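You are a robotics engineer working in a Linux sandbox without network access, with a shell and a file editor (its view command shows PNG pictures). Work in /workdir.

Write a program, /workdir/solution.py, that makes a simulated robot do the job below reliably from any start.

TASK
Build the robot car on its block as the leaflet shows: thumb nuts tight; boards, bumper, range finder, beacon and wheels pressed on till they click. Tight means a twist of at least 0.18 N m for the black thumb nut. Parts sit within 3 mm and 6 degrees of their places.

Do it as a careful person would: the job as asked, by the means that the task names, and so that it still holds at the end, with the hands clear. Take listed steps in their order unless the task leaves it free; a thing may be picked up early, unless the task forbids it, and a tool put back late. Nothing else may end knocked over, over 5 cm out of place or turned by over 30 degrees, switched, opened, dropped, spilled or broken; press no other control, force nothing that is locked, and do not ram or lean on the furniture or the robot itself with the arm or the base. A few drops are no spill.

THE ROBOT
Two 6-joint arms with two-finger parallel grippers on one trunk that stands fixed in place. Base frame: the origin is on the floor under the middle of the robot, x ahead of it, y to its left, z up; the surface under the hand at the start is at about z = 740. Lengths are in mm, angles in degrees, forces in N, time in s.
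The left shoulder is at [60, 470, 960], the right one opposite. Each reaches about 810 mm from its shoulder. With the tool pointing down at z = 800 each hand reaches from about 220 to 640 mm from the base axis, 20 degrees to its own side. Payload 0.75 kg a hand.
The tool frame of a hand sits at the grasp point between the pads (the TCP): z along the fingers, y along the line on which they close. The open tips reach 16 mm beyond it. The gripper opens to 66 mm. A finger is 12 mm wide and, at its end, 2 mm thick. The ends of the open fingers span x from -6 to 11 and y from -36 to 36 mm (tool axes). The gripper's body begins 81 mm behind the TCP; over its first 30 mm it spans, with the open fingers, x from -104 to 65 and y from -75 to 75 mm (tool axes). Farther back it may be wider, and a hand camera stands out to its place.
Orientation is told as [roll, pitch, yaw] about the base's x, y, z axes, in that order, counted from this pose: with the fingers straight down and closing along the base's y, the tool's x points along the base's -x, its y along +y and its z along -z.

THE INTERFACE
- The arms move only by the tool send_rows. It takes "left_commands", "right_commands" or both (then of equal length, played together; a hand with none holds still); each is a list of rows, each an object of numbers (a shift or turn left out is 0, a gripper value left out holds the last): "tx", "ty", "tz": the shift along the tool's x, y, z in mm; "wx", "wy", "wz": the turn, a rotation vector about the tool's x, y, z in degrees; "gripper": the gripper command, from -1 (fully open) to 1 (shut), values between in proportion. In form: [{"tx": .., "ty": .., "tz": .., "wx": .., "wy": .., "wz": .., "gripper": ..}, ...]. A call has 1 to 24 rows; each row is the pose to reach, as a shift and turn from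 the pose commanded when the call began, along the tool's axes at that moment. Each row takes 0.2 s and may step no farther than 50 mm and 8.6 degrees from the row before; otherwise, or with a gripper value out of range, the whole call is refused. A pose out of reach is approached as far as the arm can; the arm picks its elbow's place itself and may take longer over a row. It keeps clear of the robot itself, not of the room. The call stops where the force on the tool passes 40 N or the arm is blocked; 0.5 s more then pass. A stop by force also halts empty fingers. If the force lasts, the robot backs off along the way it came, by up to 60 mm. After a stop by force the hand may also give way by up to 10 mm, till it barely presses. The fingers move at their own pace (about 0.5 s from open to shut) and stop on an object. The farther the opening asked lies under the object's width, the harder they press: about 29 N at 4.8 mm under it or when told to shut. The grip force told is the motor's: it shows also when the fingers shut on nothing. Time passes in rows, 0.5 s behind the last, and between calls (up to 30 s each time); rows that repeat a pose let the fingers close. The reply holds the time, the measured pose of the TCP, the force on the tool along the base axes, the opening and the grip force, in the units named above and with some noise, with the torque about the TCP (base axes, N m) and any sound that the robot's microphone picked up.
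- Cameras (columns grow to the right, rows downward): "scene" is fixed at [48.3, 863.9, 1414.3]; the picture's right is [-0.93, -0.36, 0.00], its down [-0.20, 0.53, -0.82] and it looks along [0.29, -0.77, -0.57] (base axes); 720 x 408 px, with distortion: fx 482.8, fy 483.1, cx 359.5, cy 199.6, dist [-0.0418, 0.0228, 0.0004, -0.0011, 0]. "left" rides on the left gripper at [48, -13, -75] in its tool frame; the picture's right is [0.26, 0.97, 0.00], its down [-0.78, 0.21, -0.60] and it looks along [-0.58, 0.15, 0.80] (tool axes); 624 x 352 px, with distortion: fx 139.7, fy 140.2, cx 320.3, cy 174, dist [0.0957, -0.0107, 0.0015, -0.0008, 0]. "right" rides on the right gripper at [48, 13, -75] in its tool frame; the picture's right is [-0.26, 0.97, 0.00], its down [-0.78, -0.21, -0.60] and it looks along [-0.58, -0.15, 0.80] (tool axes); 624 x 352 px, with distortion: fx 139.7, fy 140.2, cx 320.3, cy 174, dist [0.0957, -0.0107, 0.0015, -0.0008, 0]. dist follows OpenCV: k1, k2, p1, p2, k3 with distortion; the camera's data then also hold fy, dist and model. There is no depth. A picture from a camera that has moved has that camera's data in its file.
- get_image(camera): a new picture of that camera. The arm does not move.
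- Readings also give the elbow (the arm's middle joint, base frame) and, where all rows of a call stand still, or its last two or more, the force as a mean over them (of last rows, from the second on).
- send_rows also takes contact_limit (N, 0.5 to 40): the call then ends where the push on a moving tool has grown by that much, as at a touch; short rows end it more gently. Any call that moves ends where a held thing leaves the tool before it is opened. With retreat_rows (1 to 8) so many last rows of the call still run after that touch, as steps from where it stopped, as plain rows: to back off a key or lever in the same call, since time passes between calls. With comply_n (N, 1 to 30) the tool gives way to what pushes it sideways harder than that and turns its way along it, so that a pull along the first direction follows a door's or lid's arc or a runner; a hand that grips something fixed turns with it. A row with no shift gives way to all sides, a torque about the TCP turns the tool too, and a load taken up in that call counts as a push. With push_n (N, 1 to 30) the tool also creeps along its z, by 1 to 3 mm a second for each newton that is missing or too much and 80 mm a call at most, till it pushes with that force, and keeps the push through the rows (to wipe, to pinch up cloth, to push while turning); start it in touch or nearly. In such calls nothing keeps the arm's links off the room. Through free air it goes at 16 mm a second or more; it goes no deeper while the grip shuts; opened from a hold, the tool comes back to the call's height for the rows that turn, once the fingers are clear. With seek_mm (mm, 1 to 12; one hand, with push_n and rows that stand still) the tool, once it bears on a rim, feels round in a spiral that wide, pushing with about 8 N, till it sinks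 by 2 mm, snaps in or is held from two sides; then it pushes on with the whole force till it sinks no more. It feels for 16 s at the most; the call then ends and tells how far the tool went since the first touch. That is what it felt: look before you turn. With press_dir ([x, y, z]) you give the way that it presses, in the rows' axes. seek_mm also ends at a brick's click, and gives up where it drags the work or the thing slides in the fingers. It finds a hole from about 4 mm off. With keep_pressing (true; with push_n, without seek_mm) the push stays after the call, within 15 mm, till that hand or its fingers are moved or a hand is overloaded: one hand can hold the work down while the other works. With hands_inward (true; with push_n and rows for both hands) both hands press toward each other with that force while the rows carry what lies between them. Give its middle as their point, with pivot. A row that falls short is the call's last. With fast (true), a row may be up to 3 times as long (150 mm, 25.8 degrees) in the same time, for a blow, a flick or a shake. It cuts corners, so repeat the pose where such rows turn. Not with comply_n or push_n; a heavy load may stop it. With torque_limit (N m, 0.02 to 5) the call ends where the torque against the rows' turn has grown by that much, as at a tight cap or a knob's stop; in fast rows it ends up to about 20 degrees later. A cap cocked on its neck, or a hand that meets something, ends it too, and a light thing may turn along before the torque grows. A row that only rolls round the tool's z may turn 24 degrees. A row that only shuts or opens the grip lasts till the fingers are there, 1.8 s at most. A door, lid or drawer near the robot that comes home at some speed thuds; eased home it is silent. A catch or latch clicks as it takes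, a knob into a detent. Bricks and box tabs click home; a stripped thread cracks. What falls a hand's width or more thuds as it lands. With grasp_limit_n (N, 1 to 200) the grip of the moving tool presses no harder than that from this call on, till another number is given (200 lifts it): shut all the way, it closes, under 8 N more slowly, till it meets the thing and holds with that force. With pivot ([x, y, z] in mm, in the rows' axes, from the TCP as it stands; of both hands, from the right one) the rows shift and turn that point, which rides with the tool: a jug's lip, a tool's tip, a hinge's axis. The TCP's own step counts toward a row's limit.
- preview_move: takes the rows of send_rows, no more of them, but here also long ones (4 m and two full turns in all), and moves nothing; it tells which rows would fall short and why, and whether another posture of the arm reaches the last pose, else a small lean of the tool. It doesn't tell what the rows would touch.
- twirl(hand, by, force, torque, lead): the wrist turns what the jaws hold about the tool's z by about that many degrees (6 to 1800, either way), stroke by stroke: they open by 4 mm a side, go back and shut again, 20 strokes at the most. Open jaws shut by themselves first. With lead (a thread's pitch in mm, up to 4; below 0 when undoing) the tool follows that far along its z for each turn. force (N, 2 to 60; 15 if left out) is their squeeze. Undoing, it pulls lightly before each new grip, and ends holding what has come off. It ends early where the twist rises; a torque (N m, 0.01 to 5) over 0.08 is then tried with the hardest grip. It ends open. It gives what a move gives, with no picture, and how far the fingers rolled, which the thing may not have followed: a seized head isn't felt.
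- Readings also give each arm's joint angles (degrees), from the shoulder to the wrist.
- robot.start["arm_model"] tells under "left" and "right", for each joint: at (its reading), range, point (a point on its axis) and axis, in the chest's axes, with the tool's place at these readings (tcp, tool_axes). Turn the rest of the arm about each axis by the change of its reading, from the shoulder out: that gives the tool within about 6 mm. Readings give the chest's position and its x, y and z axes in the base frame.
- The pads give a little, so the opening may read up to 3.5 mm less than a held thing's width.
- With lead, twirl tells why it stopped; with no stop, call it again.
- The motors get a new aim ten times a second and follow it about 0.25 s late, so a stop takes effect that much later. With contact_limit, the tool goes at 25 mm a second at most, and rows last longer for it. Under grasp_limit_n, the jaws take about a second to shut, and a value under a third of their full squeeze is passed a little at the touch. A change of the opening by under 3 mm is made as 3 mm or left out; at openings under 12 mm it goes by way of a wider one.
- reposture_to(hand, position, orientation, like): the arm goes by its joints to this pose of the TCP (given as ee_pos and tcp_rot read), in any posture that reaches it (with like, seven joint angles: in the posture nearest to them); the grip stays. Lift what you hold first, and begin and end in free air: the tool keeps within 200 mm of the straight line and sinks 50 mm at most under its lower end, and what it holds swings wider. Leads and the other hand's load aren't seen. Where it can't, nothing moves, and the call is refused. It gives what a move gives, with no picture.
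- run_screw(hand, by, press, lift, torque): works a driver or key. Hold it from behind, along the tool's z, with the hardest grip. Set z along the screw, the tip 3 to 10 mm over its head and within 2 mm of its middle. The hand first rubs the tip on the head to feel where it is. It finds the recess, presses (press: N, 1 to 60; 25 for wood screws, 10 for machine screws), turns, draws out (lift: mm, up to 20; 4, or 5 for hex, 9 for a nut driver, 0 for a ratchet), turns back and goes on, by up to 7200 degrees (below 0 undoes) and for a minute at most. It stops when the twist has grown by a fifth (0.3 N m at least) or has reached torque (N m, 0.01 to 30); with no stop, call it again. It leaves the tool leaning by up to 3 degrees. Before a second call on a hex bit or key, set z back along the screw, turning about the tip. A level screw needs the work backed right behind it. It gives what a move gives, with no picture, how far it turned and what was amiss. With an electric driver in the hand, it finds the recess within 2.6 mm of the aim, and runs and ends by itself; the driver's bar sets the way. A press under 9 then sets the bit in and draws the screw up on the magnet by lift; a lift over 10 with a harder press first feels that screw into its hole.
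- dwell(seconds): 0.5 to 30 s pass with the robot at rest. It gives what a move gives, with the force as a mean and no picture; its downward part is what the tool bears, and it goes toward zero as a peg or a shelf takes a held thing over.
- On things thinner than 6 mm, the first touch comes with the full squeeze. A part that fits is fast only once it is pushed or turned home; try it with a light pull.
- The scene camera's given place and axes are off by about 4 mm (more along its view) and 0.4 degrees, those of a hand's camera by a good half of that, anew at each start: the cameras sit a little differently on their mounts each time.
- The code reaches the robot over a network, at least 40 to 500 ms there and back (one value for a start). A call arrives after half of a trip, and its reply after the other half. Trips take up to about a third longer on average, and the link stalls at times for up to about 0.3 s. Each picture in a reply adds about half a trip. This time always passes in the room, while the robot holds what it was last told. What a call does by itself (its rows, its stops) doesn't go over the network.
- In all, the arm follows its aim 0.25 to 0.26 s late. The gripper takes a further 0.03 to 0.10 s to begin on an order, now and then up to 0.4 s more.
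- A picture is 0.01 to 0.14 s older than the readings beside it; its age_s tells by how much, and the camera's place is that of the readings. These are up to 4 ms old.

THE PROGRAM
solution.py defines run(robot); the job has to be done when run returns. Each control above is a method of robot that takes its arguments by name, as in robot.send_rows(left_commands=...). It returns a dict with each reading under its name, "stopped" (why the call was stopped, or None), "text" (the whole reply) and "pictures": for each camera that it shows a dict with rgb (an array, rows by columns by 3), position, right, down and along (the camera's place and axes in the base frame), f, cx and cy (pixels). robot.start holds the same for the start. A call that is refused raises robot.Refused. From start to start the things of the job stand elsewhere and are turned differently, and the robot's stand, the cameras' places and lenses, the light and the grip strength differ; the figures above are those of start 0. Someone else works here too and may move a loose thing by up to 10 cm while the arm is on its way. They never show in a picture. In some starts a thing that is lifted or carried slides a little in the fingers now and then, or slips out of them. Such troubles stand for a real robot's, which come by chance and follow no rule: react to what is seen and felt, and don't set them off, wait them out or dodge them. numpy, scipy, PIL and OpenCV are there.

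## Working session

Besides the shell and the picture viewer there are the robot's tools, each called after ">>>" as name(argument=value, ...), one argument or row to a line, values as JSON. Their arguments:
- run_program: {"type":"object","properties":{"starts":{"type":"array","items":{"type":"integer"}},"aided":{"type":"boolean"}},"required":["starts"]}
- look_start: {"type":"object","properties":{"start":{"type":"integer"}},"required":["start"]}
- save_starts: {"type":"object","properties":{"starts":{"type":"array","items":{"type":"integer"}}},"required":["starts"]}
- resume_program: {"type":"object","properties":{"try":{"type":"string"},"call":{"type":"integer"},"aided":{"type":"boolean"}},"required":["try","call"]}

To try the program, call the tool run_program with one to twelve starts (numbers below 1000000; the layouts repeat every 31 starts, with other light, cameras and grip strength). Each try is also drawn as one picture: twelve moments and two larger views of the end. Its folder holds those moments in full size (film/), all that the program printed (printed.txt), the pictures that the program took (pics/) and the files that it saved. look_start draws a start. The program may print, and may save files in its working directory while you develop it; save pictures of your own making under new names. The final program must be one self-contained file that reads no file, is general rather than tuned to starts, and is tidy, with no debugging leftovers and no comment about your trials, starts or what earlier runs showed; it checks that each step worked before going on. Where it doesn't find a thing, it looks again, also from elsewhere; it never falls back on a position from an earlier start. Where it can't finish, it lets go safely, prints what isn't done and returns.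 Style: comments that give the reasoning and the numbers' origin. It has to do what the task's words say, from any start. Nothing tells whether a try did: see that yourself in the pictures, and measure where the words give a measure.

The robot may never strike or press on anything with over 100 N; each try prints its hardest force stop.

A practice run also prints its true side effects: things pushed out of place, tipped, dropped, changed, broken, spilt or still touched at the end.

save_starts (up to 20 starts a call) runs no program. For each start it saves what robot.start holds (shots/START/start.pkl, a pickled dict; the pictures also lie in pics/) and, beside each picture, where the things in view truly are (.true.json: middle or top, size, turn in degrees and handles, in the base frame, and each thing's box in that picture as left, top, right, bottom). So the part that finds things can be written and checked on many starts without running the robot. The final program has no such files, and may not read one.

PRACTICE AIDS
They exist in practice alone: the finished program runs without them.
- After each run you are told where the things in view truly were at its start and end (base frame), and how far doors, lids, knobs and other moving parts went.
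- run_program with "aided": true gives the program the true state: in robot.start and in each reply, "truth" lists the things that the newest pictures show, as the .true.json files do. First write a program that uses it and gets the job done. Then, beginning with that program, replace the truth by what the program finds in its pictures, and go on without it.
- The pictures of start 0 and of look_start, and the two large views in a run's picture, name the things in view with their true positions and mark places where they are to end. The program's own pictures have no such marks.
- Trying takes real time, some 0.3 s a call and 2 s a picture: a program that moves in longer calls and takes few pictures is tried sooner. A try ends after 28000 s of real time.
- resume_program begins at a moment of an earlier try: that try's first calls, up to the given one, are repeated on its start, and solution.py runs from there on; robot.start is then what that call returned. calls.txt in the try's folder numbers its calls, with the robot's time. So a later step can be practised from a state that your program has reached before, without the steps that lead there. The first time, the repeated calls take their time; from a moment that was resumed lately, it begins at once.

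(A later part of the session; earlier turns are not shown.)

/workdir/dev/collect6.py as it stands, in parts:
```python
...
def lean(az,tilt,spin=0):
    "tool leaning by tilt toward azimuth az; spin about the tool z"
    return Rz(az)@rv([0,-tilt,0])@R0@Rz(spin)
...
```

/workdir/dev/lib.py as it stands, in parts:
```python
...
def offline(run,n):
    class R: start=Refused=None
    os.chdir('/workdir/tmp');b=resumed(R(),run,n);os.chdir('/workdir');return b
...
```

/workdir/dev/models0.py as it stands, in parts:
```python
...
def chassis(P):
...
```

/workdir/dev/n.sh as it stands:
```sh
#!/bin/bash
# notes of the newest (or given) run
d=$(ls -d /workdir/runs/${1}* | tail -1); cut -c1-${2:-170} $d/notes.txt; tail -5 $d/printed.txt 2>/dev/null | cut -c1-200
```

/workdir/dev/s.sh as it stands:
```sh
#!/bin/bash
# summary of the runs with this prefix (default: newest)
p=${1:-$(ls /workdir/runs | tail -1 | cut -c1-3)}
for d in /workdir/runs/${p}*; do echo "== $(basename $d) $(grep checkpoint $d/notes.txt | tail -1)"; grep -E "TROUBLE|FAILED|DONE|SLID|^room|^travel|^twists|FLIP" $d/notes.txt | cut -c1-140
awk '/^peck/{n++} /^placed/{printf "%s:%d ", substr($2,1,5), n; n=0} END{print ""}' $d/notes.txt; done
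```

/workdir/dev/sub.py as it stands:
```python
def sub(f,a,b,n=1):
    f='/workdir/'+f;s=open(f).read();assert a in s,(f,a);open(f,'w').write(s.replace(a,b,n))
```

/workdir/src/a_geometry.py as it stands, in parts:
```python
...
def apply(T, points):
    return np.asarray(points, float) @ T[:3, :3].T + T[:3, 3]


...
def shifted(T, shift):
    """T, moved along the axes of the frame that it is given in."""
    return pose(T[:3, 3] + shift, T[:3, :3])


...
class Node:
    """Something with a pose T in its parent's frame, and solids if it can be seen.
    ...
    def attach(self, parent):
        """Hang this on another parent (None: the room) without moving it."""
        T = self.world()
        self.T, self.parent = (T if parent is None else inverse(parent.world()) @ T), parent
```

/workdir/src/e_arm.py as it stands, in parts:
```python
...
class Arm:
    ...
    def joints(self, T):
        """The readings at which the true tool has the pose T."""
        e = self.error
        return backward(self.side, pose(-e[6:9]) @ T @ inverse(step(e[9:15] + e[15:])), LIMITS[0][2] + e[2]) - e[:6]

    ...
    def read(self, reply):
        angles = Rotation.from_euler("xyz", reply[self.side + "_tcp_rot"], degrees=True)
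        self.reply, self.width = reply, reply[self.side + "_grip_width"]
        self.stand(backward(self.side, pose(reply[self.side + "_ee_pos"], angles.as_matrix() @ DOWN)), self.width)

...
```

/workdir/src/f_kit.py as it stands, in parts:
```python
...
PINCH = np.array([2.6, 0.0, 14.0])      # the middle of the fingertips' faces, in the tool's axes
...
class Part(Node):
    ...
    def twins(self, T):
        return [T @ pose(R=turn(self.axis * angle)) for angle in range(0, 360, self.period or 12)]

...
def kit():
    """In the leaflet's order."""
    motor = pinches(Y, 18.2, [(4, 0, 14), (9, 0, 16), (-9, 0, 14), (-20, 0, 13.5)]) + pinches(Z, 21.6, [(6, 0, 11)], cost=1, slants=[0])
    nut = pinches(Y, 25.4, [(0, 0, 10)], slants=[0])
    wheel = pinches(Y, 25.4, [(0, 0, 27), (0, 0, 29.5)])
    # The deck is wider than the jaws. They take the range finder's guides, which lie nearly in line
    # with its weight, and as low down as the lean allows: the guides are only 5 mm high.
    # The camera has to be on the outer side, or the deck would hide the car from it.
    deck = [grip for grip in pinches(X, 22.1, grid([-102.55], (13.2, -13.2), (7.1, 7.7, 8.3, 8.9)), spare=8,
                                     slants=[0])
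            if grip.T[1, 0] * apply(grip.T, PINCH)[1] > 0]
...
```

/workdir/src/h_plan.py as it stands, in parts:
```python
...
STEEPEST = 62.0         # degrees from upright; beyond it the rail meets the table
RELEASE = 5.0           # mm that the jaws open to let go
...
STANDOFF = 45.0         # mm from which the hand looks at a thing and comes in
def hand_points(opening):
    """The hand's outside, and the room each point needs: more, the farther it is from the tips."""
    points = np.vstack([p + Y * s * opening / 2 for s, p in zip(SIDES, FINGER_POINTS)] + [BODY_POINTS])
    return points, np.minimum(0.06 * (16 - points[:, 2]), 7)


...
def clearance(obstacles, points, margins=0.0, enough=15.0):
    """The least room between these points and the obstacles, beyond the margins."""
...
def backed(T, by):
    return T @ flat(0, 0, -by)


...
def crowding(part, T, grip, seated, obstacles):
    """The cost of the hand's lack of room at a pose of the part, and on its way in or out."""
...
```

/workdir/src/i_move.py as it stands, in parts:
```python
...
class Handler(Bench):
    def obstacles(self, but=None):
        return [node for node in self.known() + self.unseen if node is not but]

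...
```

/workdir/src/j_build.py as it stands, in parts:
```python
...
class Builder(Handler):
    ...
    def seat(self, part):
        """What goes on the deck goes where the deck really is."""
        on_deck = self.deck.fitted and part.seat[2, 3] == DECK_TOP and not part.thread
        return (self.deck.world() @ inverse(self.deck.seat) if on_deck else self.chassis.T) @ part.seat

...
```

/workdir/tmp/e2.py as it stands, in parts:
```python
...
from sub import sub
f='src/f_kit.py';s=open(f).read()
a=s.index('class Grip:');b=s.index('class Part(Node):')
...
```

```bash
cd /workdir && dev/s.sh 047 && dev/n.sh 047_start6 200 | sed -n '25,140p'; cat dev/plans.py; cat tmp/full.py; ls runs | tail -12; df -h /workdir | tail -1
```

```text
== 047_start2 == checkpoint 961 right wheel
TROUBLE the right motor isn't where it was
travel left -5.03 [540. 142. 785.] [436.  55. 879.]
twists [0.   0.   0.1  0.04 0.   0.05 0.24 0.49 0.47]
twists [0.   0.   0.09 0.08 0.07 0.09 0.08 0.14 0.1  0.17 0.23 0.29 0.35]
TROUBLE the controller board doesn't go in
SLID left wheel 0.09 [0.13 0.24] [ 0.21 -0.1   1.66  4.68 -3.07 -3.19] 0.00
TROUBLE the left wheel fell out of the jaws
DONE
left:1 right:1 cell:1 motor:1 bumpe:1 drive:1 long:1 short:3 deck:2 front:2 front:0 rear:1 rear:0 contr:22 bread:1 batte:1 beaco:1 range:2 left:2 right:1 
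== 047_start6 == checkpoint 70 left motor
room 4.99 [ 49.7   70.5   31.73 -44.04  46.72  66.26]
room 5.03 [ 49.8   70.89  30.93 -44.04  47.41  66.09]
room 5.03 [ 49.81  70.91  30.89 -44.02  47.44  66.07]
room 5.03 [ 49.81  70.93  30.85 -44.    47.46  66.05]
room 5.08 [ 49.97  71.61  29.5  -44.03  48.54  65.84]
room 5.08 [ 49.97  71.66  29.39 -43.97  48.6   65.77]
room 5.08 [ 49.98  71.7   29.29 -43.93  48.65  65.7 ]
room 5.15 [ 50.16  73.02  26.54 -43.44  50.56  64.75]
TROUBLE the right motor has slid too far in the jaws
room 6.06 [ 49.72  70.58  31.25 -43.04  47.41  65.45]
room 6.09 [ 49.67  70.42  31.55 -43.05  47.18  65.48]
room 6.09 [ 49.67  70.44  31.51 -43.04  47.2   65.47]
room 6.09 [ 49.68  70.45  31.49 -43.03  47.22  65.46]
room 6.02 [ 49.79  70.89  30.62 -43.09  47.9   65.29]
room 6.02 [ 49.8   70.92  30.55 -43.07  47.95  65.27]
room 6.02 [ 49.8   70.95  30.49 -43.05  48.    65.25]
room 6.05 [ 49.83  71.41  29.51 -42.82  48.69  64.76]
room 6.05 [ 49.85  71.45  29.41 -42.79  48.77  64.74]
room 6.05 [ 49.86  71.48  29.34 -42.78  48.82  64.73]
room 5.97 [ 50.    72.5   27.19 -42.3   50.32  63.84]
TROUBLE the right motor has slid too far in the jaws
room 5.83 [ 50.01  72.58  27.13 -42.56  50.35  64.04]
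TROUBLE the right motor has slid too far in the jaws
room 5.45 [ 48.65  74.67  20.   -31.84  55.85  54.67]
TROUBLE the right motor has slid too far in the jaws
travel right -0.94 [590. -49. 784.] [347. -54. 784.]
room 5.68 [ 49.91  72.46  27.36 -42.34  50.01  63.91]
TROUBLE the right motor has slid too far in the jaws
TROUBLE the right motor isn't where it was
room 5.98 [ 49.9   71.25  30.07 -43.66  48.24  65.77]
room 6.00 [ 49.93  71.51  29.55 -43.55  48.59  65.59]
room 6.00 [ 49.94  71.52  29.52 -43.54  48.63  65.6 ]
room 6.00 [ 49.94  71.53  29.5  -43.54  48.65  65.61]
room 6.00 [ 50.09  71.97  28.6  -43.5   49.47  65.46]
room 6.00 [ 50.08  72.03  28.46 -43.45  49.52  65.38]
TROUBLE the right motor has slid too far in the jaws
room 5.78 [ 49.9   70.52  31.75 -44.27  47.2   66.65]
room 5.77 [ 49.94  70.64  31.52 -44.35  47.37  66.69]
room 5.77 [ 49.92  70.69  31.41 -44.31  47.4   66.62]
room 5.77 [ 49.91  70.73  31.32 -44.28  47.43  66.56]
room 5.81 [ 50.04  71.34  30.   -44.    48.56  66.05]
room 5.81 [ 50.03  71.48  29.73 -43.9   48.66  65.91]
room 5.81 [ 50.02  71.6   29.48 -43.82  48.75  65.79]
room 5.85 [ 50.1   72.01  28.61 -43.63  49.44  65.46]
TROUBLE the right motor has slid too far in the jaws
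FAILED the right motor couldn't be fitted 
left:1 
== 047_start7 == checkpoint 856 right wheel
TROUBLE the cell pack isn't where it was
travel right -2.69 [305. -73. 790.] [403. -67. 830.]
TROUBLE the long spacer fell out of the jaws
twists [0.   0.   0.08 0.1  0.07 0.24 0.44 0.42]
twists [0.   0.   0.08 0.06 0.07 0.11 0.11 0.14 0.24 0.25 0.41 0.39]
travel right -1.14 [560. -53. 894.] [ 398. -159.  786.]
travel right -1.73 [ 433. -159.  781.] [434. -91. 877.]
DONE
left:1 right:1 cell:1 motor:1 bumpe:1 drive:1 long:1 short:1 deck:1 front:1 front:0 rear:4 rear:0 contr:1 bread:1 batte:5 beaco:4 range:1 left:1 right:1 
== 047_start8 == checkpoint 737 right wheel
SLID deck 0.32 [0.31 0.59] [ 1.1   0.15  3.03 -6.53 -0.66  0.87] 21.80
twists [ 0.    0.    0.02  0.05 -0.01  0.1   0.42  0.47]
twists [0.   0.   0.22 0.23 0.21 0.22 0.26 0.14 0.27 0.23 0.25 0.26 0.14 0.19 0.24 0.24 0.23 0.27]
DONE
left:1 right:1 cell:1 motor:1 bumpe:3 drive:1 long:1 short:1 deck:4 front:1 front:0 rear:2 rear:0 contr:1 bread:1 batte:1 beaco:1 range:1 left:1 right:1 
find right wheel 0.57 0.63 [618. 268. 773.] 11
find controller board 0.50 0.57 [ 512. -151.  750.] -62
find bumper 0.61 0.69 [656. 137. 750.] 96
find cell pack 0.54 0.66 [519. 328. 755.] 136
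find right motor 0.61 0.45 [610. -62. 751.] -5
find driver board 0.44 0.57 [573. 399. 755.] -177
find range finder 0.57 0.68 [ 343. -134.  749.] 137
find left motor 0.51 0.48 [665. 199. 751.] 9
find motor clamp 0.46 0.51 [507. 211. 749.] -145
find battery 0.52 0.55 [574. 185. 764.] 177
find beacon 0.65 0.70 [ 525. -238.  749.] 126
find long spacer 0.58 0.63 [381. 176. 760.] 1
find front nut 0.57 0.75 [420. -62. 747.] 1
find short spacer 0.72 0.54 [518. -47. 747.] -2
find rear nut 0.48 0.69 [430. 255. 747.] 0
== checkpoint 47 found
leg left motor left 7.79 True lean [30, 30] [-20.    0.   13.5] slant 0 
there? left motor 0.47 else 0.55 0.45 0.73 1.10
  #50 see 0.45/120 chass 0.46 tool [0.5 -0.7 0.4 -0.1 0.1 0.1] part [-0.9 0.1 0.0 -0.0 0.0 -0.4]
  #52 see 0.40/147 chass 0.39 tool [0.4 -0.1 -0.0 -0.0 -0.1 0.0] part [-0.3 -0.1 -0.0 0.0 -0.0 -0.1]
gripping left motor [-1.19  0.44  0.05]
width 15.60 18.20
  #61 see 0.47/142 chass 0.39 tool [-0.1 0.1 0.1 -0.0 -0.0 -0.0] part [-0.2 -0.1 -0.3 0.0 -0.2 -0.1]
  #63 see 0.44/137 chass 0.51 tool [0.1 -0.1 -0.1 -0.0 0.0 0.0] part [-0.0 0.0 0.0 -0.0 -0.0 -0.0]
  #65 see 0.45/136 chass 0.51 tool [-0.0 0.1 0.0 -0.0 -0.0 -0.0] part [-0.0 -0.0 -0.0 0.0 -0.0 -0.0]
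peck [0 0 0] [ 0.06 -1.19  0.89]
lowered 0.25
  #70 see 0.44/104 chass 0.57 tool [0.5 0.2 -0.1 0.0 0.0 -0.0] part [0.2 -0.0 -0.0 -0.0 0.0 0.4]
placed left motor 0.44 else 0.47 -1.48 0.31
== checkpoint 70 left motor
leg right motor right 16.06 True lean [49, 49] [-20.    0.   13.5] slant 12 
there? right motor 0.54 else 0.39 0.53 0.23 0.44
  #73 see 0.52/94 chass 0.37 tool [0.0 0.3 0.2 -0.2 0.0 -0.0] part [-0.1 0.7 -0.0 -0.0 -0.0 0.1]
  #75 see 0.52/116 chass 0.21 tool [0.1 -0.0 0.0 -0.0 0.0 -0.0] part [-0.4 -0.1 -0.1 -0.0 -0.0 -0.1]
gripping right motor [-0.49  0.49  0.43]
width 15.60 18.61
  #81 see 0.50/110 chass 0.29 tool [-0.1 0.1 0.1 0.0 0.0 0.0] part [0.8 1.0 0.4 2.9 0.6 3.4]
  #83 see 0.52/106 chass 0.46 tool [0.2 0.2 -0.3 -0.0 0.0 0.0] part [0.0 0.2 -0.1 0.5 -0.0 0.6]
room 4.99 [ 49.7   70.5   31.73 -44.04  46.72  66.26]
  #85 see 0.50/107 chass 0.43 tool [0.0 0.3 0.0 0.0 0.0 0.0] part [0.0 0.1 -0.0 0.3 0.0 0.3]
peck [0 0 0] [ 3.35  1.83 13.95]
room 5.03 [ 49.8   70.89  30.93 -44.04  47.41  66.09]
peck [0 0 0] [ 2.44  1.46 12.86]
room 5.03 [ 49.81  70.91  30.89 -44.02  47.44  66.07]
peck [1.02 0.59 0.  ] [ 4.76  6.15 20.75]
room 5.03 [ 49.81  70.93  30.85 -44.    47.46  66.05]
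  #95 see 0.49/102 chass 0.43 tool [-0.2 0.3 -0.0 0.0 0.1 -0.0] part [0.0 0.1 -0.1 0.4 0.0 0.4]
peck [-1.02 -0.59  0.  ] [ 1.57  2.48 15.76]
room 5.08 [ 49.97  71.61  29.5  -44.03  48.54  65.84]
peck [0.   1.18 0.  ] [ 2.52  6.08 23.41]
room 5.08 [ 49.97  71.66  29.39 -43.97  48.6   65.77]
peck [-0.   -1.18  0.  ] [ 3.08  3.8  20.5 ]
room 5.08 [ 49.98  71.7   29.29 -43.93  48.65  65.7 ]
  #105 see 0.55/106 chass 0.44 tool [-0.1 0.1 0.0 -0.0 0.0 -0.0] part [0.0 0.2 -0.0 0.5 -0.1 0.5]
peck [-1.02  0.59  0.  ] [ 5.49  7.93 43.69]
room 5.15 [ 50.16  73.02  26.54 -43.44  50.56  64.75]
TROUBLE the right motor has slid too far in the jaws
  #110 see 0.55/108 chass 0.30 tool [0.1 0.4 0.2 0.0 -0.0 0.0] part [0.3 0.1 0.3 0.6 -0.5 0.3]
  #114 see 0.54/89 chass 0.31 tool [-0.2 -0.2 -0.1 -0.0 0.0 0.0] part [1.5 2.5 -0.0 -0.0 -0.0 3.0]
glance right 0.51 [-0.14  0.24 -0.23 -0.   -0.05 -0.05]
glance right 0.51 [ 0.21 -0.25 -0.21  0.    0.05 -0.04]
glance right 0.19 [-0.24 -0.2   0.06  0.04 -0.07 -0.01]
seek right motor 1.00 0.41 [612. -59. 751.] -0.14
seek askew 0.41 [612. -60. 750.] -1.57
seek right motor 1.00 0.41 [612. -59. 751.] -0.06
seek askew 0.42 [612. -59. 750.] -1.56
seek right motor 0.85 0.21 [613. -55. 756.] -0.02
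seek askew 0.21 [613. -55. 756.] -1.17
seek right motor 0.85 0.17 [613. -58. 756.] 0.01
seek right motor 0.85 0.19 [613. -53. 756.] -0.00
seek right motor 0.85 0.13 [508.  18. 756.] -0.00
seek right motor 0.85 0.40 [612. -52. 751.] -0.06
seek askew 0.40 [613. -52. 750.] -0.86
seek askew 0.27 [782.  41. 777.] 2.12
leg right motor right 16.22 True lean [49, 49] [-20.    0.   13.5] slant 12 
there? right motor 0.53 else 0.39 0.52 0.65 1.55
  #123 see 0.51/100 chass 0.36 tool [-0.4 0.2 0.2 -0.0 -0.0 0.0] part [0.9 0.5 -0.0 -0.0 -0.0 0.5]
  #125 see 0.52/120 chass 0.22 tool [0.1 -0.0 0.1 -0.0 -0.0 -0.0] part [-0.3 0.3 -0.1 -0.0 -0.0 -0.8]
gripping right motor [ 0.45  0.33 -0.34]
width 15.60 18.61
  #132 see 0.56/110 chass 0.28 tool [0.3 0.2 0.0 -0.0 0.0 -0.0] part [0.9 0.9 0.8 3.0 0.1 3.4]
  #134 see 0.53/102 chass 0.45 tool [-0.2 0.1 -0.2 -0.0 0.0 0.0] part [0.0 0.2 -0.0 0.6 -0.1 0.6]
room 6.06 [ 49.72  70.58  31.25 -43.04  47.41  65.45]
  #136 see 0.48/106 chass 0.44 tool [0.2 0.3 -0.1 0.0 -0.0 -0.0] part [-0.0 -0.0 -0.0 -0.0 0.0 -0.1]
peck [0 0 0] [0.71 1.29 6.63]
room 6.09 [ 49.67  70.42  31.55 -43.05  47.18  65.48]
peck [0 0 0] [1.95 2.21 7.89]
room 6.09 [ 49.67  70.44  31.51 -43.04  47.2   65.47]
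peck [1.02 0.59 0.  ] [ 2.47  1.95 10.74]
room 6.09 [ 49.68  70.45  31.49 -43.03  47.22  65.46]
  #146 see 0.47/102 chass 0.45 tool [-0.1 0.0 -0.0 0.1 0.0 0.0] part [0.0 0.1 -0.0 0.3 0.1 0.3]
peck [-1.02 -0.59  0.  ] [0.98 0.13 8.48]
room 6.02 [ 49.79  70.89  30.62 -43.09  47.9   65.29]
peck [0.   1.18 0.  ] [ 2.1   6.   17.12]
room 6.02 [ 49.8   70.92  30.55 -43.07  47.95  65.27]
peck [-0.   -1.18  0.  ] [1.32 1.84 6.91]
room 6.02 [ 49.8   70.95  30.49 -43.05  48.    65.25]
  #156 see 0.50/100 chass 0.44 tool [0.2 0.4 -0.2 0.1 0.0 0.0] part [-0.0 0.1 -0.1 0.3 -0.1 0.2]
peck [-1.02  0.59  0.  ] [ 1.07  2.38 14.6 ]
room 6.05 [ 49.83  71.41  29.51 -42.82  48.69  64.76]
peck [ 1.02 -0.59  0.  ] [ 4.43  2.86 20.78]
room 6.05 [ 49.85  71.45  29.41 -42.79  48.77  64.74]
peck [0 0 1] [1.12 2.37 6.97]
room 6.05 [ 49.86  71.48  29.34 -42.78  48.82  64.73]
  #166 see 0.59/109 chass 0.44 tool [-0.0 -0.1 0.1 0.0 0.0 0.1] part [0.1 0.1 0.1 0.4 -0.1 0.4]
peck [ 0  0 -1] [ 8.26 13.09 83.  ]
room 5.97 [ 50.    72.5   27.19 -42.3   50.32  63.84]
TROUBLE the right motor has slid too far in the jaws
  #171 see 0.58/112 chass 0.34 tool [0.5 0.0 -0.1 0.1 0.0 0.1] part [0.3 -0.0 0.3 0.2 -0.7 -0.1]
  #175 see 0.52/99 chass 0.38 tool [-0.2 0.1 -0.3 -0.0 0.0 0.0] part [0.4 3.4 -0.0 -0.0 -0.0 5.4]
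glance right 0.46 [-0.15  0.18 -0.22 -0.04 -0.05 -0.01]
glance right 0.54 [ 0.16 -0.14 -0.17 -0.    0.06 -0.01]
glance right 0.36 [-0.27 -0.36  0.03  0.06 -0.09 -0.06]
seek right motor 1.00 0.39 [613. -57. 751.] -0.22
seek askew 0.41 [613. -57. 749.] -2.34
seek right motor 1.00 0.40 [613. -57. 751.] -0.05
"python dev/plans.py RUN [dx] : plan all parts offline from the 'found' checkpoint"
exec(open('/workdir/dev/lib.py').read())
def first(run): return min(int(f.split('cp')[-1][:-4]) for f in glob.glob(f'/workdir/runs/{run}*/cp*.pkl'))
lean=lambda T:int(round(np.degrees(np.arccos(-T[2,2].clip(-1,1)))))
slant=lambda g:0 if g.rough else int(round(np.degrees(np.arccos(np.abs(g.T[:3,1]).max().clip(0,1)))))
def plans(run,dx=0,show=8.5):
    b=offline(run,first(run));b.chassis.T=shifted(b.chassis.T,X*dx);o=[];t0=time.time()
    for p in b.parts:
        s=''
        if not p.found: o.append(p.name+' NOTFOUND');continue
        try:
            for k in range(5):
                l=b.next_leg(p);q=l.part
                s+=f' {"" if q is p else "<"+q.name+">"}{l.arm.side[0]}{lean(l.start@l.grip.T)}/{lean(l.end@l.grip.T)}'+('R' if l.grip.rough else '')+(f's{sl}' if (sl:=slant(l.grip)) else '')+('' if k else f'={l.cost:.0f}')
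                q.T=l.end
                if k==0: c=l.cost
                if l.last: break
            if c>show or k or slant(l.grip): o.append(p.name+s)
        except Failed: o.append(p.name.upper()+s+' NONE')
        p.T=b.seat(p);p.fitted=True;p.attach(b.chassis)
        if 'nut' in p.name:
            w=stroke(b.arms,p,b.chassis.T@p.seat,b.obstacles(p));o.append('STROKE NONE' if w is None else f'[{w[0].side[0]}{lean(w[1].T)} {w[2][0]-w[2][-1]}]')
    print(run,b.chassis.T[:2,3].round(),f'{time.time()-t0:.0f}s:',' | '.join(o),flush=True)
if __name__=='__main__':
    for r in sys.argv[1:]: plans(*[r.split('+')[0]],*[float(v) for v in r.split('+')[1:]])
_run=run
def run(robot):
    import traceback
    build=Builder.build
    def logged(b):
        try: build(b);note('DONE')
        except Exception as e: note('FAILED',e,'' if isinstance(e,Failed) else traceback.format_exc());raise
    Builder.build=logged
    _run(Proxy(robot))
045_start1
045_start3
045_start4
045_start5
046_start2
046_start6
046_start7
046_start8
047_start2
047_start6
047_start7
047_start8
/dev/vda        252G  5.7G   76G   7% /
```

```bash
cd /workdir && cat src/b_models.py
```

```text
# ----------------------------------------------------------------------------------------------
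# The kit. Sizes are measured from close pictures of the parts; colours are as they appear beside
# the table's top when that is balanced to TABLE. Each part is drawn as it sits in the car, whose
# frame has x toward the rear, y across and z up from the chassis; the origin is under its middle.
# ----------------------------------------------------------------------------------------------

TABLE, WALL, PAPER, WOOD = (150, 168, 176), (185, 183, 175), (235, 233, 222), (195, 160, 110)
BLUE, BLACK, DARK = (62, 118, 195), (52, 52, 52), (42, 42, 42)
YELLOW, RIM, BRASS, ORANGE, AMBER = (222, 190, 28), (135, 110, 18), (147, 127, 68), (226, 112, 48), (215, 138, 45)
WHITE, LIGHT, GREY, STEEL = (225, 225, 220), (195, 195, 193), (146, 146, 148), (155, 150, 140)
RED, GREEN, PURPLE, CREAM = (165, 48, 48), (52, 76, 62), (88, 72, 100), (195, 186, 155)
SIDES = (-1, 1)


def mirrored(half):
    return half + [(x, -y) for x, y in half]


def bay(front, rear, side, leg, heights):
    """Four corner guides, 2 mm thick, round the space front..rear by -side..side."""
    return [wall for x, out in ((front, -1), (rear, 1)) for s in SIDES for wall in (
        box((x, x + 2 * out), (s * (side + 2), s * (side - leg)), heights, BLACK),
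        box((x + 2 * out, x - leg * out), (s * side, s * (side + 2)), heights, BLACK))]


def chassis_model():
    end, narrow, wide, under = P(113), P(40), P(54.9), (P(-2.3), 0)
    neck, hip, rump, corner = P(-45), P(92), P(104), P(5.9)
    solids = [prism(mirrored([(-end, narrow - corner), (corner - end, narrow), (end - corner, narrow),
                              (end, narrow - corner)]), under, BLUE),
              prism(mirrored([(P(-56.9), narrow), (neck, wide), (hip, wide), (rump, narrow)]), under, BLUE)]
    solids += bay(P(-110), P(-94), P(20.9), P(5.5), (0, P(5.1)))         # bumper
    solids += bay(P(-63.5), P(-18.5), P(22.4), P(7.5), (0, P(5.6)))  # driver board
    solids += bay(P(-11.6), P(21.5), P(29.9), P(8.5), (0, P(9)))       # cell pack
    nose, tail, inner, outer, high = P(24.2), P(91), P(31.9), P(51.9), (0, P(7.8))
    rails, slot, pitch, lane = ((P(44), P(51.9)), (P(71), P(89))), P(-28.5), P(20), P(45.5)
    for s in SIDES:                                                  # motor bays and slots
        solids += [box(xs, (s * inner, s * outer), high, BLACK) for xs in ((nose - 2, nose), (tail, tail + 2))]
        solids += [box(xs, (s * a, s * b), high, BLACK) for xs in rails
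                   for a, b in ((inner - 2, inner), (outer, outer + 2))]
        solids += [box((slot + k * pitch - 5.5, slot + k * pitch + 5.5), (s * (lane - 1.5), s * (lane + 1.5)),
                       (0, 0.05), (120, 135, 145)) for k in range(3)]
    return solids


def stud_model():
    """Only the threaded ends can be seen well: the polished shanks mirror the chassis."""
    radius, ends = P(3.1), (P(44), P(57))
    return [rod((s * 75, 0), radius, ends, LIGHT) for s in SIDES]


def block_model():
    floor, top, half, side, end, inner, outer = P(-43.7), P(-36.6), P(51.8), P(44.6), P(127.3), P(87), P(116.6)
    return [box((-end, end), (-half, half), (floor, top), WOOD)] + [
        box((s * inner, s * outer), (-side, side), (top, -3), WOOD) for s in SIDES]


def deck_model():
    top = P(4.6)
    solids = [prism(rounded((-114.5, 114.5), (-43, 43), P(6.1)), (0, top), LIGHT)]
    high = (top, P(9.7))
    solids += bay(P(-111.6), P(-93.5), P(15), P(5.5), high)          # range finder
    solids += bay(P(-58.6), P(-12.8), P(38.9), P(8.5), high)           # breadboard
    solids += bay(P(-3.9), P(58.6), P(39.8), P(8.6), high)               # controller board
    front, rear, side, tall = P(91.8), P(111), P(14.1), (top, P(22.7))   # battery pocket
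    solids += [box(xs, (-side - 2, side + 2), tall, BLACK) for xs in ((front - 2, front), (rear, rear + 2))]
    solids += [box((front, rear), (s * side, s * (side + 2)), tall, BLACK) for s in SIDES]
    centre = (P(-74.6), P(-30))                                      # beacon ring
    inner, outer = circle(centre, P(6.6), 10), circle(centre, P(8.9), 10)
    solids += [prism([inner[k - 1], inner[k], outer[k - 1], outer[k]], high, BLACK) for k in range(10)]
    paint, y, barb, head, shaft = (top, top + 0.05), P(28.4), P(-74.1), P(9), P(3.1)
    solids += [prism([(P(-82.9), y), (barb, y - head), (barb, y + head)], paint, (215, 45, 40)),
               box((barb, P(-67.1)), (y - shaft, y + shaft), paint, (215, 45, 40))]
    return solids + [rod((s * 75, 0), 3.5, paint, (95, 90, 85)) for s in SIDES]


def stand_model():
    """The wooden H that the deck comes on, in the deck's frame."""
    return [box(xs, (-half, half), (-20, 0), WOOD) for xs, half in (((-74, -58), 25.5), ((-58, 45), 10), ((45, 61), 25.5))]


def motor_model(s):
    """s is the side of the car that it goes on; the long end of its shaft points there."""
    half, neck, can, cap, flats, strap = P(9.1), P(-4.6), P(-15.4), P(-25.6), P(8.5), P(9.2)

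    def barrel(xs, radius, colour):
        return prism(np.clip(circle((0, 11), radius), (-flats, 0), (flats, 23)), xs, colour, 0)

    low, high, r = P(7.8), P(14.1), P(9.5)
    return [prism(rounded((neck, P(32.3)), (0, P(21.6)), 2.5), (-half, half), YELLOW, 1),
            barrel((can, neck), P(10.3), YELLOW), barrel((cap, can), r, STEEL), barrel((P(-30.6), cap), r, DARK),
            box((P(-32.2), can), (-strap, strap), (low, high), (165, 165, 160)),
            rod((P(20.9), 11), 2.7, (s * P(-14), s * P(21.6)), WHITE, 1, 10)]


def clamp_model():
    half, under, top, block_end = P(11.2), 5, P(10), P(31)
    tab, inner, outer = P(5.9), P(16.1), P(39.9)
    return [prism(rounded((-half, half), (-51, 51), P(6.2)), (under, top), GREY),
            box((-half, half), (-block_end, block_end), (0, under), GREY),
            rod((0, 0), P(3.5), (top, top + 0.05), DARK)] + [
        box((-tab, tab), (s * inner, s * outer), (top, 18), (162, 162, 164)) for s in SIDES]


def cells_model():
    half, end, inside, apart, radius, top = P(14.8), P(28.9), P(24.5), P(8), P(7.3), P(29.6)
    return ([box((-half, half), (s * inside, s * end), (0, top), DARK) for s in SIDES]
            + [rod((s * apart, z), radius, (-inside, inside), CREAM, 1, 12) for z in (7.5, 22.4) for s in SIDES]
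            + [box((-1.5, 1.5), (-inside, inside), (0, P(27.6)), DARK),
               box((-half, half), (-inside, inside), (P(12.1), P(19)), DARK)])


def driver_model():
    half, top, high, blue, sink, caps = P(21.6), P(5.9), P(15.7), (62, 98, 165), P(11), P(14.7)
    sides, inner, outer, ring, radius = (P(1.6), P(12.1)), P(13.1), P(20.3), P(18.5), P(4.1)
    tips, spine, peak, paint = P(-21.2), P(-10.9), P(29.5), (top, top + 0.05)
    fins = [((tips, spine), (y - 0.55, y + 0.55)) for y in np.linspace(-sink, sink, 6)] + [((spine, P(-7.3)), (-sink, sink))]
    diodes, near, far = (P(-13.9), P(1)), P(14.9), P(18.7)
    return ([box((-half, half), (-half, half), (0, top - 1.5), (200, 190, 175)),
             box((-half, half), (-half, half), (top - 1.5, top), (140, 44, 44)),
             box((P(14), P(20.7)), (P(-14.5), P(1.4)), (top, high), blue)]
            + [box(xs, ys, zs, colour) for xs, ys in fins
               for zs, colour in (((top, peak - 0.05), (50, 42, 42)), ((peak - 0.05, peak), (105, 100, 95)))]
            + [rod(centre, radius, zs, colour, sides=10) for centre in ((P(3.5), P(-6.2)), (P(9.4), P(6.6)))
               for zs, colour in (((top, caps - 0.05), (85, 50, 50)), ((caps - 0.05, caps), (205, 203, 195)))]
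            + [box(sides, (s * inner, s * outer), (top, high), blue) for s in SIDES]
            + [box(diodes, (s * near, s * far), paint, (70, 42, 42)) for s in SIDES]
            + [rod((a * ring, b * ring), 2.6, paint, (150, 140, 130), sides=8) for a in SIDES for b in SIDES])


def bumper_model():
    half, under, end, strip = P(6.7), P(6.6), P(49.9), P(48.5)
    return [prism(rounded((-half, half), (-end, end), 2), (under, P(19.8)), ORANGE),
            box((P(-10.8), -half), (-strip, strip), (P(7.6), P(18.7)), BLACK),
            box((-7, 7), (-20, 20), (0, under), ORANGE)]


def spacer_model(length):
    return [rod((0, 0), P(7.8), (0, length), BRASS), rod((0, 0), P(3.4), (length, length + 0.05), (70, 55, 25))]


def nut_model():
    under, top = P(5.2), P(14.9)
    return [rod((0, 0), P(12.7), (under, top), BLACK, sides=20), rod((0, 0), 7, (0, under), BLACK),
            rod((0, 0), 3, (top, top + 0.05), (15, 15, 15))]


def controller_model():
    half, end, tray, top, header = P(30.3), P(38.9), 8, 9.6, P(17.7)
    x, y, r = P(11.4), P(7.6), P(7)
    return [box((-half, half), (-end, end), (0, tray), WHITE),
            box((P(-27), P(27.1)), (P(-35.9), P(36)), (tray, top), GREEN),
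            box((P(-25.7), P(-23)), (P(-15.7), P(32.2)), (top, header), DARK),
            box((P(23.4), P(26)), (P(-6), P(32)), (top, header), DARK),
            box((P(-18.9), P(-7)), (P(-40), P(-23.9)), (top, P(20.4)), LIGHT),
            box((P(10.2), P(20.7)), (P(-36), P(-27.1)), (top, P(19.2)), DARK),
            box((P(0.2), P(9.8)), (P(23.6), P(34)), (top, 12), STEEL),
            rod((P(14.3), P(-11)), 3.2, (top, 15), WHITE, sides=10),
            rod((P(13.1), P(-18.4)), 3.2, (top, 15), WHITE, sides=10),
            box((P(-3.7), P(0)), (P(-25), P(-14.1)), (top, 13), STEEL),
            prism([(x - r, y), (x + r, y), (x, y - r), (x, y + r)], (top, top + 1.5), (70, 70, 72))]


def breadboard_model():
    half, end, top, field, outer, hole_x, hole_y = P(22), P(38), P(9.9), P(29.1), P(19.3), P(16), P(33.3)
    paint, nub, nubs = (top, top + 0.05), P(20.3), (0, P(7))
    return ([box((-half, half), (-end, end), (0, top), WHITE),
             box((-2, 2), (-end - 1.5, -end), nubs, WHITE),
             box((-outer, outer), (-field, field), paint, (200, 200, 195)),
             box((-1.2, 1.2), (-field, field), (top, top + 0.1), (120, 120, 116))]
            + [box((-half - 1.5, -half), (s * nub - 2, s * nub + 2), nubs, WHITE) for s in SIDES]
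            + [rod((a * hole_x, b * hole_y), 2.3, paint, (110, 108, 102), sides=8) for a in SIDES for b in SIDES])


def battery_model():
    half, end, top = P(8.5), P(13), P(46.1)
    return [prism(rounded((-half, half), (-end, end), 2), (0, top), PURPLE),
            box((1.2 - half, half - 1.2), (1.2 - end, end - 1.2), (top, top + 0.05), BLACK)] + [
        rod((0, s * 6.4), 3.3, (top, top + 2), STEEL, sides=8) for s in SIDES]


def finder_model():
    foot, sole, back, board, half, plate = P(13.8), P(6.3), P(9.5), P(3.5), P(22.2), P(11.9)
    eye, level, radius, mesh, front = P(9.6), P(18.6), P(7.3), P(5.5), P(-8.9)
    return [box((back - 16, back), (-foot, foot), (0, sole), WHITE),
            box((board + 1.6, back), (-plate, plate), (sole, P(23.2)), WHITE),
            box((board, board + 1.6), (-half, half), (P(8.8), P(26.9)), (130, 48, 46))] + [
        solid for s in SIDES for solid in (rod((s * eye, level), radius, (front, board), (175, 175, 172), 0, 12),
                                           rod((s * eye, level), mesh, (front - 0.05, front), BLACK, 0, 12))]


def beacon_model():
    plug, base, radius, top = P(4.8), P(13.4), P(8.1), P(31.6)
    return [rod((0, 0), P(5.9), (0, plug), BLACK), rod((0, 0), P(8.9), (plug, base), BLACK),
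            turned([(radius, base), (radius, top - 7), (0.85 * radius, top - 3.3), (0.5 * radius, top - 0.8),
                    (0.1, top)], AMBER)]


def wheel_model():
    """About its axle."""
    half, shoulder, tread, wall, rim = P(12.7), P(10), P(32.5), P(29.7), P(25.7)
    return [turned([(wall, -half), (tread, -shoulder), (tread, shoulder), (wall, half)], (50, 49, 49), 1, 24),
            rod((0, 0), rim, (-half - 0.05, half + 0.05), RIM, 1, 24)]


def leaflet_model():
    """An A3 card, from the middle of its lower edge; it leans back by 30 degrees."""
    return [prism([(0, 0), (2, 0), (150.5, 257), (148.5, 257)], (-210, 210), PAPER, 1)]


def finger_model(s):
    """In the tool's axes, from the inner face of its tip; s is its side. The wedge comes first."""
    tip, waist, root, grey = 16, P(-32.4), P(-55.2), (62, 62, 62)
    back, front, thick = P(-2.5), P(7.8), P(0.6)
    back_waist, front_waist, inner_waist, outer_waist = P(-20), P(17.1), P(4.9), P(23.5)
    back_root, inner_root, outer_root = P(-28), P(7.2), P(26.9)
    at_waist = [(x, s * y, waist) for x in (back_waist, front_waist) for y in (inner_waist, outer_waist)]
    knuckle = circle((P(16.7), P(-49.4)), P(9.6), 12)
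    return [Solid([(x, s * y, tip) for x in (back, front) for y in (0, thick)] + at_waist, grey),
            Solid(at_waist + [(x, s * y, root) for x in (back_root, 15) for y in (inner_root, outer_root)], grey),
            prism(knuckle, (s * inner_root, s * outer_root), grey, 1),
            box((P(-19.5), P(18)), (s * P(7.7), s * P(27.2)), (-82, root), grey)]
```

```bash
cd /workdir && for f in runs/04[5-7]*/notes.txt; do awk -v f=$f '/^leg/{l=$0; s=($0 ~ /slant (6|12)/)} /^width/{w=$0; c=0; on=s} /see/{ if(on&&c<3){ if(c==0) print substr(f,6,10), l, "|", w; sub(/.*part/,"   part"); print; c++} }' $f; done | cut -c1-170 | head -60; python dev/plans.py 047_start6
```

```text
047_start2 leg right motor right 11.19 True lean [48, 48] [ 4.  0. 14.] slant 6  | width 17.40 18.30
   part [0.6 -0.3 0.2 2.0 -0.3 2.4]
   part [-0.0 -0.0 -0.0 0.2 -0.1 0.3]
   part [-0.0 -0.0 0.0 0.1 -0.1 0.1]
047_start2 leg beacon right 16.18 True lean [32, 61] [ 0.  0. 20.] slant 12  | width 15.90 16.56
   part [0.6 -0.7 -1.8 -4.4 0.8 6.6]
   part [0.0 -0.1 -0.0 -0.4 0.0 0.7]
   part [0.0 -0.1 -0.0 -0.5 0.0 0.8]
047_start2 leg right wheel right 9.65 True lean [31, 42] [ 0.   0.  29.5] slant 6  | width 26.00 25.54
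   part [-0.3 0.0 0.8 0.5 0.9 0.3]
   part [-0.0 -0.0 0.1 0.0 0.1 -0.0]
   part [0.1 -0.0 0.1 -0.0 -0.0 -0.0]
047_start6 leg right motor right 16.06 True lean [49, 49] [-20.    0.   13.5] slant 12  | width 15.60 18.61
   part [0.8 1.0 0.4 2.9 0.6 3.4]
   part [0.0 0.2 -0.1 0.5 -0.0 0.6]
   part [0.0 0.1 -0.0 0.3 0.0 0.3]
047_start6 leg right motor right 16.22 True lean [49, 49] [-20.    0.   13.5] slant 12  | width 15.60 18.61
   part [0.9 0.9 0.8 3.0 0.1 3.4]
   part [0.0 0.2 -0.0 0.6 -0.1 0.6]
   part [-0.0 -0.0 -0.0 -0.0 0.0 -0.1]
047_start6 leg right motor right 16.93 True lean [49, 49] [-20.    0.   13.5] slant 12  | width 15.60 18.61
   part [0.9 1.4 0.7 4.1 0.2 4.5]
   part [0.0 0.2 0.0 0.5 -0.2 0.5]
   part [0.3 0.3 0.2 1.2 -0.6 1.0]
047_start6 leg right motor right 18.82 True lean [43, 43] [-20.    0.   13.5] slant 12  | width 15.90 18.61
   part [1.2 0.9 1.1 3.7 0.1 3.3]
   part [0.1 0.2 0.1 0.8 -0.3 0.6]
   part [0.2 0.5 -0.0 1.8 -0.2 1.3]
047_start6 leg right motor right 15.73 True lean [49, 49] [-20.    0.   13.5] slant 12  | width 15.60 18.61
   part [0.9 1.4 0.6 4.1 0.1 4.5]
   part [-0.1 0.1 -0.1 0.4 -0.3 0.3]
   part [0.2 0.5 0.2 1.6 -1.1 1.5]
047_start6 leg right motor right 15.73 True lean [49, 49] [-20.    0.   13.5] slant 12  | width 15.60 18.61
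   part [0.7 1.2 0.5 3.3 0.8 4.1]
   part [-0.0 0.2 -0.1 0.6 -0.3 0.6]
   part [-0.0 0.0 -0.0 0.1 -0.0 0.1]
047_start6 leg right motor right 16.13 True lean [49, 49] [-20.    0.   13.5] slant 12  | width 15.60 18.61
   part [0.9 1.2 0.8 3.4 0.7 4.0]
   part [-0.0 0.1 -0.0 0.3 -0.1 0.3]
   part [-0.0 0.0 -0.0 0.1 0.1 0.1]
047_start7 leg left motor left 11.94 True lean [36, 36] [-20.    0.   13.5] slant 6  | width 15.60 18.30
   part [0.5 -0.7 0.1 -0.6 0.0 -1.0]
   part [-0.1 -0.1 -0.1 -0.2 0.1 -0.2]
   part [0.1 -0.4 0.0 -0.8 -0.2 -0.8]
047_start7 leg range finder right 18.08 False lean [13, 13] [ 2.   0.  18.2] slant 6  | width 43.40 45.05
   part [0.4 0.4 -1.9 0.8 -0.2 -2.4]
   part [0.6 0.0 -0.5 0.3 0.8 -0.7]
   part [0.1 -0.9 3.3 -0.2 0.0 -0.0]
047_start8 leg right wheel right 8.78 True lean [13, 36] [ 0.  0. 27.] slant 6  | width 25.90 25.54
   part [0.1 -0.1 0.5 0.4 0.2 0.3]
   part [-0.1 0.1 0.0 0.2 0.1 0.0]
   part [0.1 0.0 0.0 0.1 -0.0 0.0]
047_start6 [565.  48.] 24s: right motor r49/49s12=16 | motor clamp l6/6=16 l48/48 | bumper l30/30R=29 l18/18 | short spacer r18/18=13 l42/42 | deck r0/0=12 l0/0 | [l24 156] | [l48 28] | controller board r0/0=14 l48/48 | breadboard l0/0=11 l24/24 | battery l60/60=11 | range finder r36/54=10 l12/12 | right wheel r38/49s12=14
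```

```bash
cd /workdir && cat > tmp/margin.py <<'E'
exec(open('/workdir/dev/lib.py').read())
def first(run): return min(int(f.split('cp')[-1][:-4]) for f in glob.glob(f'/workdir/runs/{run}*/cp*.pkl'))
run=sys.argv[1];b=offline(run,first(run));b.chassis.T=shifted(b.chassis.T,(float(sys.argv[2]),float(sys.argv[3]),0))
print(b.chassis.T[:3,3],[a.error[:9].round(1) for a in b.arms])
for p in b.parts: p.found=False
for p in b.parts:
    obs=b.obstacles(p);o=[]
    for s in (0,6,12):
        rows=[]
        gs=[g for g in p.grips if g.slant==s]
        if not gs: continue
        for a in b.arms:
            for T in p.twins(b.seat(p)):
                tools=T@np.array([g.T for g in gs]);q=a.joints(tools);lean=np.degrees(np.arccos(-tools[:,2,2].clip(-1,1)))
                ok=(lean<STEEPEST)&(q[:,2]>22)&(q[:,4]>20)&(np.abs(q[:,[3,5]])<168).all(1)
                rows+=[(q[k,1],q[k,2],lean[k],a.side[0],k,T) for k in np.nonzero(ok)[0]]
        rows.sort(key=lambda r:r[0])
        for r in rows[:150]:
            if np.isfinite(crowding(p,r[5],gs[r[4]],True,obs)): o.append(f's{s}: {r[3]} q2 {r[0]:.1f} el {r[1]:.0f} lean {r[2]:.0f} {apply(gs[r[4]].T,PINCH).round()}');break
        else: o.append(f's{s}: none')
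    print(p.name.ljust(16),' | '.join(o),flush=True)
    p.T=b.seat(p);p.fitted=p.found=True;p.attach(b.chassis)
E
python - <<'E'
exec(open('/workdir/dev/sub.py').read())
sub('src/f_kit.py',"(-9, 0, 14), (-20, 0, 13.5)])","(-9, 0, 14), (-20, 0, 13.5), (-27, 0, 14.5)])")
E
python tmp/margin.py 047_start6 0 0
```

```text
[565.35  47.97 783.8 ] [array([-0.2, -0.1,  0.1,  0.4, -1. ,  2.6, -1.5, -1. ,  0.8]), array([-0.1, -0.2,  0.1,  0.9, -0.2, -0.7,  1. , -4. , -1. ])]
left motor       s0: l q2 52.7 el 68 lean 48 [-27.   0.  14.] | s6: l q2 49.9 el 75 lean 48 [-27.   0.  14.] | s12: l q2 48.0 el 79 lean 49 [-27.   0.  14.]
right motor      s0: l q2 70.2 el 32 lean 48 [-27.   0.  14.] | s6: r q2 67.7 el 41 lean 54 [-27.   0.  15.] | s12: r q2 63.5 el 47 lean 49 [-27.   0.  14.]
cell pack        s0: l q2 54.9 el 63 lean 48 [ 0.  0. 17.] | s6: l q2 51.8 el 70 lean 48 [ 0.  0. 17.] | s12: l q2 49.5 el 75 lean 49 [ 0.  0. 17.]
motor clamp      s0: l q2 60.5 el 48 lean 48 [  0. -28.  16.] | s6: l q2 58.5 el 49 lean 42 [ 0. 28. 16.] | s12: l q2 66.5 el 35 lean 43 [ 0. 24.  7.]
bumper           s0: l q2 41.8 el 83 lean 36 [-2. 12. 13.] | s6: l q2 39.2 el 89 lean 36 [-2. 12. 13.] | s12: l q2 37.2 el 94 lean 38 [-2. 12. 13.]
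driver board     s0: l q2 50.7 el 71 lean 42 [0. 0. 6.] | s6: l q2 62.6 el 36 lean 8 [0. 0. 5.] | s12: none
long spacer      s0: l q2 38.2 el 87 lean 36 [ 0.  0. 28.]
short spacer     s0: l q2 63.4 el 39 lean 42 [0. 0. 8.]
deck             s0: l q2 40.3 el 74 lean 24 [-103.   13.    9.]
front nut        s0: l q2 34.8 el 104 lean 60 [ 0.  0. 10.]
rear nut         s0: l q2 53.7 el 57 lean 48 [ 0.  0. 10.]
controller board s0: l q2 61.4 el 42 lean 48 [ 0. 20.  6.] | s6: none | s12: none
breadboard       s0: l q2 48.9 el 62 lean 36 [ 0. 12.  7.] | s6: none | s12: none
battery          s0: l q2 66.3 el 33 lean 60 [ 0.  0. 39.] | s6: l q2 60.5 el 45 lean 60 [ 0.  0. 39.] | s12: l q2 57.0 el 52 lean 61 [ 0.  0. 39.]
beacon           s0: l q2 36.8 el 97 lean 60 [ 0.  0. 20.] | s6: l q2 36.6 el 86 lean 42 [ 0.  0. 20.] | s12: l q2 36.7 el 98 lean 61 [ 0.  0. 20.]
range finder     s0: l q2 38.5 el 82 lean 42 [ 2.  0. 18.] | s6: l q2 35.6 el 88 lean 42 [ 2.  0. 18.] | s12: l q2 33.8 el 86 lean 32 [ 2.  0. 18.]
left wheel       s0: l q2 52.9 el 59 lean 42 [ 0.  0. 29.] | s6: l q2 48.6 el 72 lean 48 [ 0.  0. 30.] | s12: l q2 46.9 el 75 lean 43 [ 0.  0. 30.]
right wheel      s0: none | s6: none | s12: r q2 60.7 el 52 lean 55 [ 0.  0. 30.]
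```

```bash
cd /workdir && cat > tmp/w.py <<'E'
exec(open('/workdir/dev/lib.py').read())
b=offline('047_start6',47)
for p in b.parts: p.found=False
for p in b.parts[:-1]:
    p.T=b.seat(p);p.fitted=p.found=True;p.attach(b.chassis)
p=b.parts[-1];obs=b.obstacles(p);ghost=Node('ghost',np.eye(4),p.solids)
for s in (0,6,12):
  for a in b.arms:
    gs=[g for g in p.grips if g.slant==s];rows=[]
    for T in p.twins(b.seat(p)):
        tools=T@np.array([g.T for g in gs]);q=a.joints(tools);lean=np.degrees(np.arccos(-tools[:,2,2].clip(-1,1)))
        ok=(lean<STEEPEST)&(q[:,2]>22)&(q[:,4]>20)&(np.abs(q[:,[3,5]])<168).all(1)&(q[:,1]<70)
        rows+=[(q[k,1],q[k,2],lean[k],k,T) for k in np.nonzero(ok)[0]]
    rows.sort(key=lambda r:r[0]);n=0
    for i,r in enumerate(rows):
        g=gs[r[3]];c=crowding(p,r[4],g,True,obs)
        if i==0 or np.isfinite(c):
            pts,m=hand_points(min(g.opening,g.width+RELEASE));sw=np.vstack([apply(backed(r[4]@g.T,by),pts) for by in (0,20,STANDOFF)]);ghost.T=r[4]
            rr=min([(clearance([o],sw+p.out*RELEASE,np.tile(m,3),4.),o.name) for o in obs]+[(clearance([ghost],sw,0,4.),'own')])
            print(s,a.side,i,len(rows),np.round(r[:3],1),(apply(r[4]@g.T,PINCH)-b.seat(p)[:3,3]).round(),round(c,2),rr);n+=1
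            if n>3: break
E
python tmp/w.py
```

```text
0 right 0 19 [68.7 41.  60. ] [-26.   0.  15.] inf (np.float64(-12.722099577659083), 'bumper')
6 right 0 155 [63.8 47.4 54.2] [-26.   0.  15.] inf (np.float64(-4.8350668098217255), 'deck')
12 right 0 263 [60.5 55.8 54.9] [-28.   0.   9.] inf (np.float64(-5.424705114820283), 'beacon')
12 right 2 263 [60.7 52.4 54.9] [-17.   0.  24.] 0.85 (np.float64(0.6112648348650929), 'deck')
12 right 3 263 [60.8 54.3 54.9] [-23.   0.  14.] 0.86 (np.float64(0.5679402734037042), 'beacon')
12 right 6 263 [60.8 53.2 54.9] [-20.   0.  18.] 0.85 (np.float64(0.6112648348650929), 'deck')
12 left 0 31 [68.3 39.5 54.9] [-28.   0.   9.] inf (np.float64(-11.448802636645429), 'block')
```

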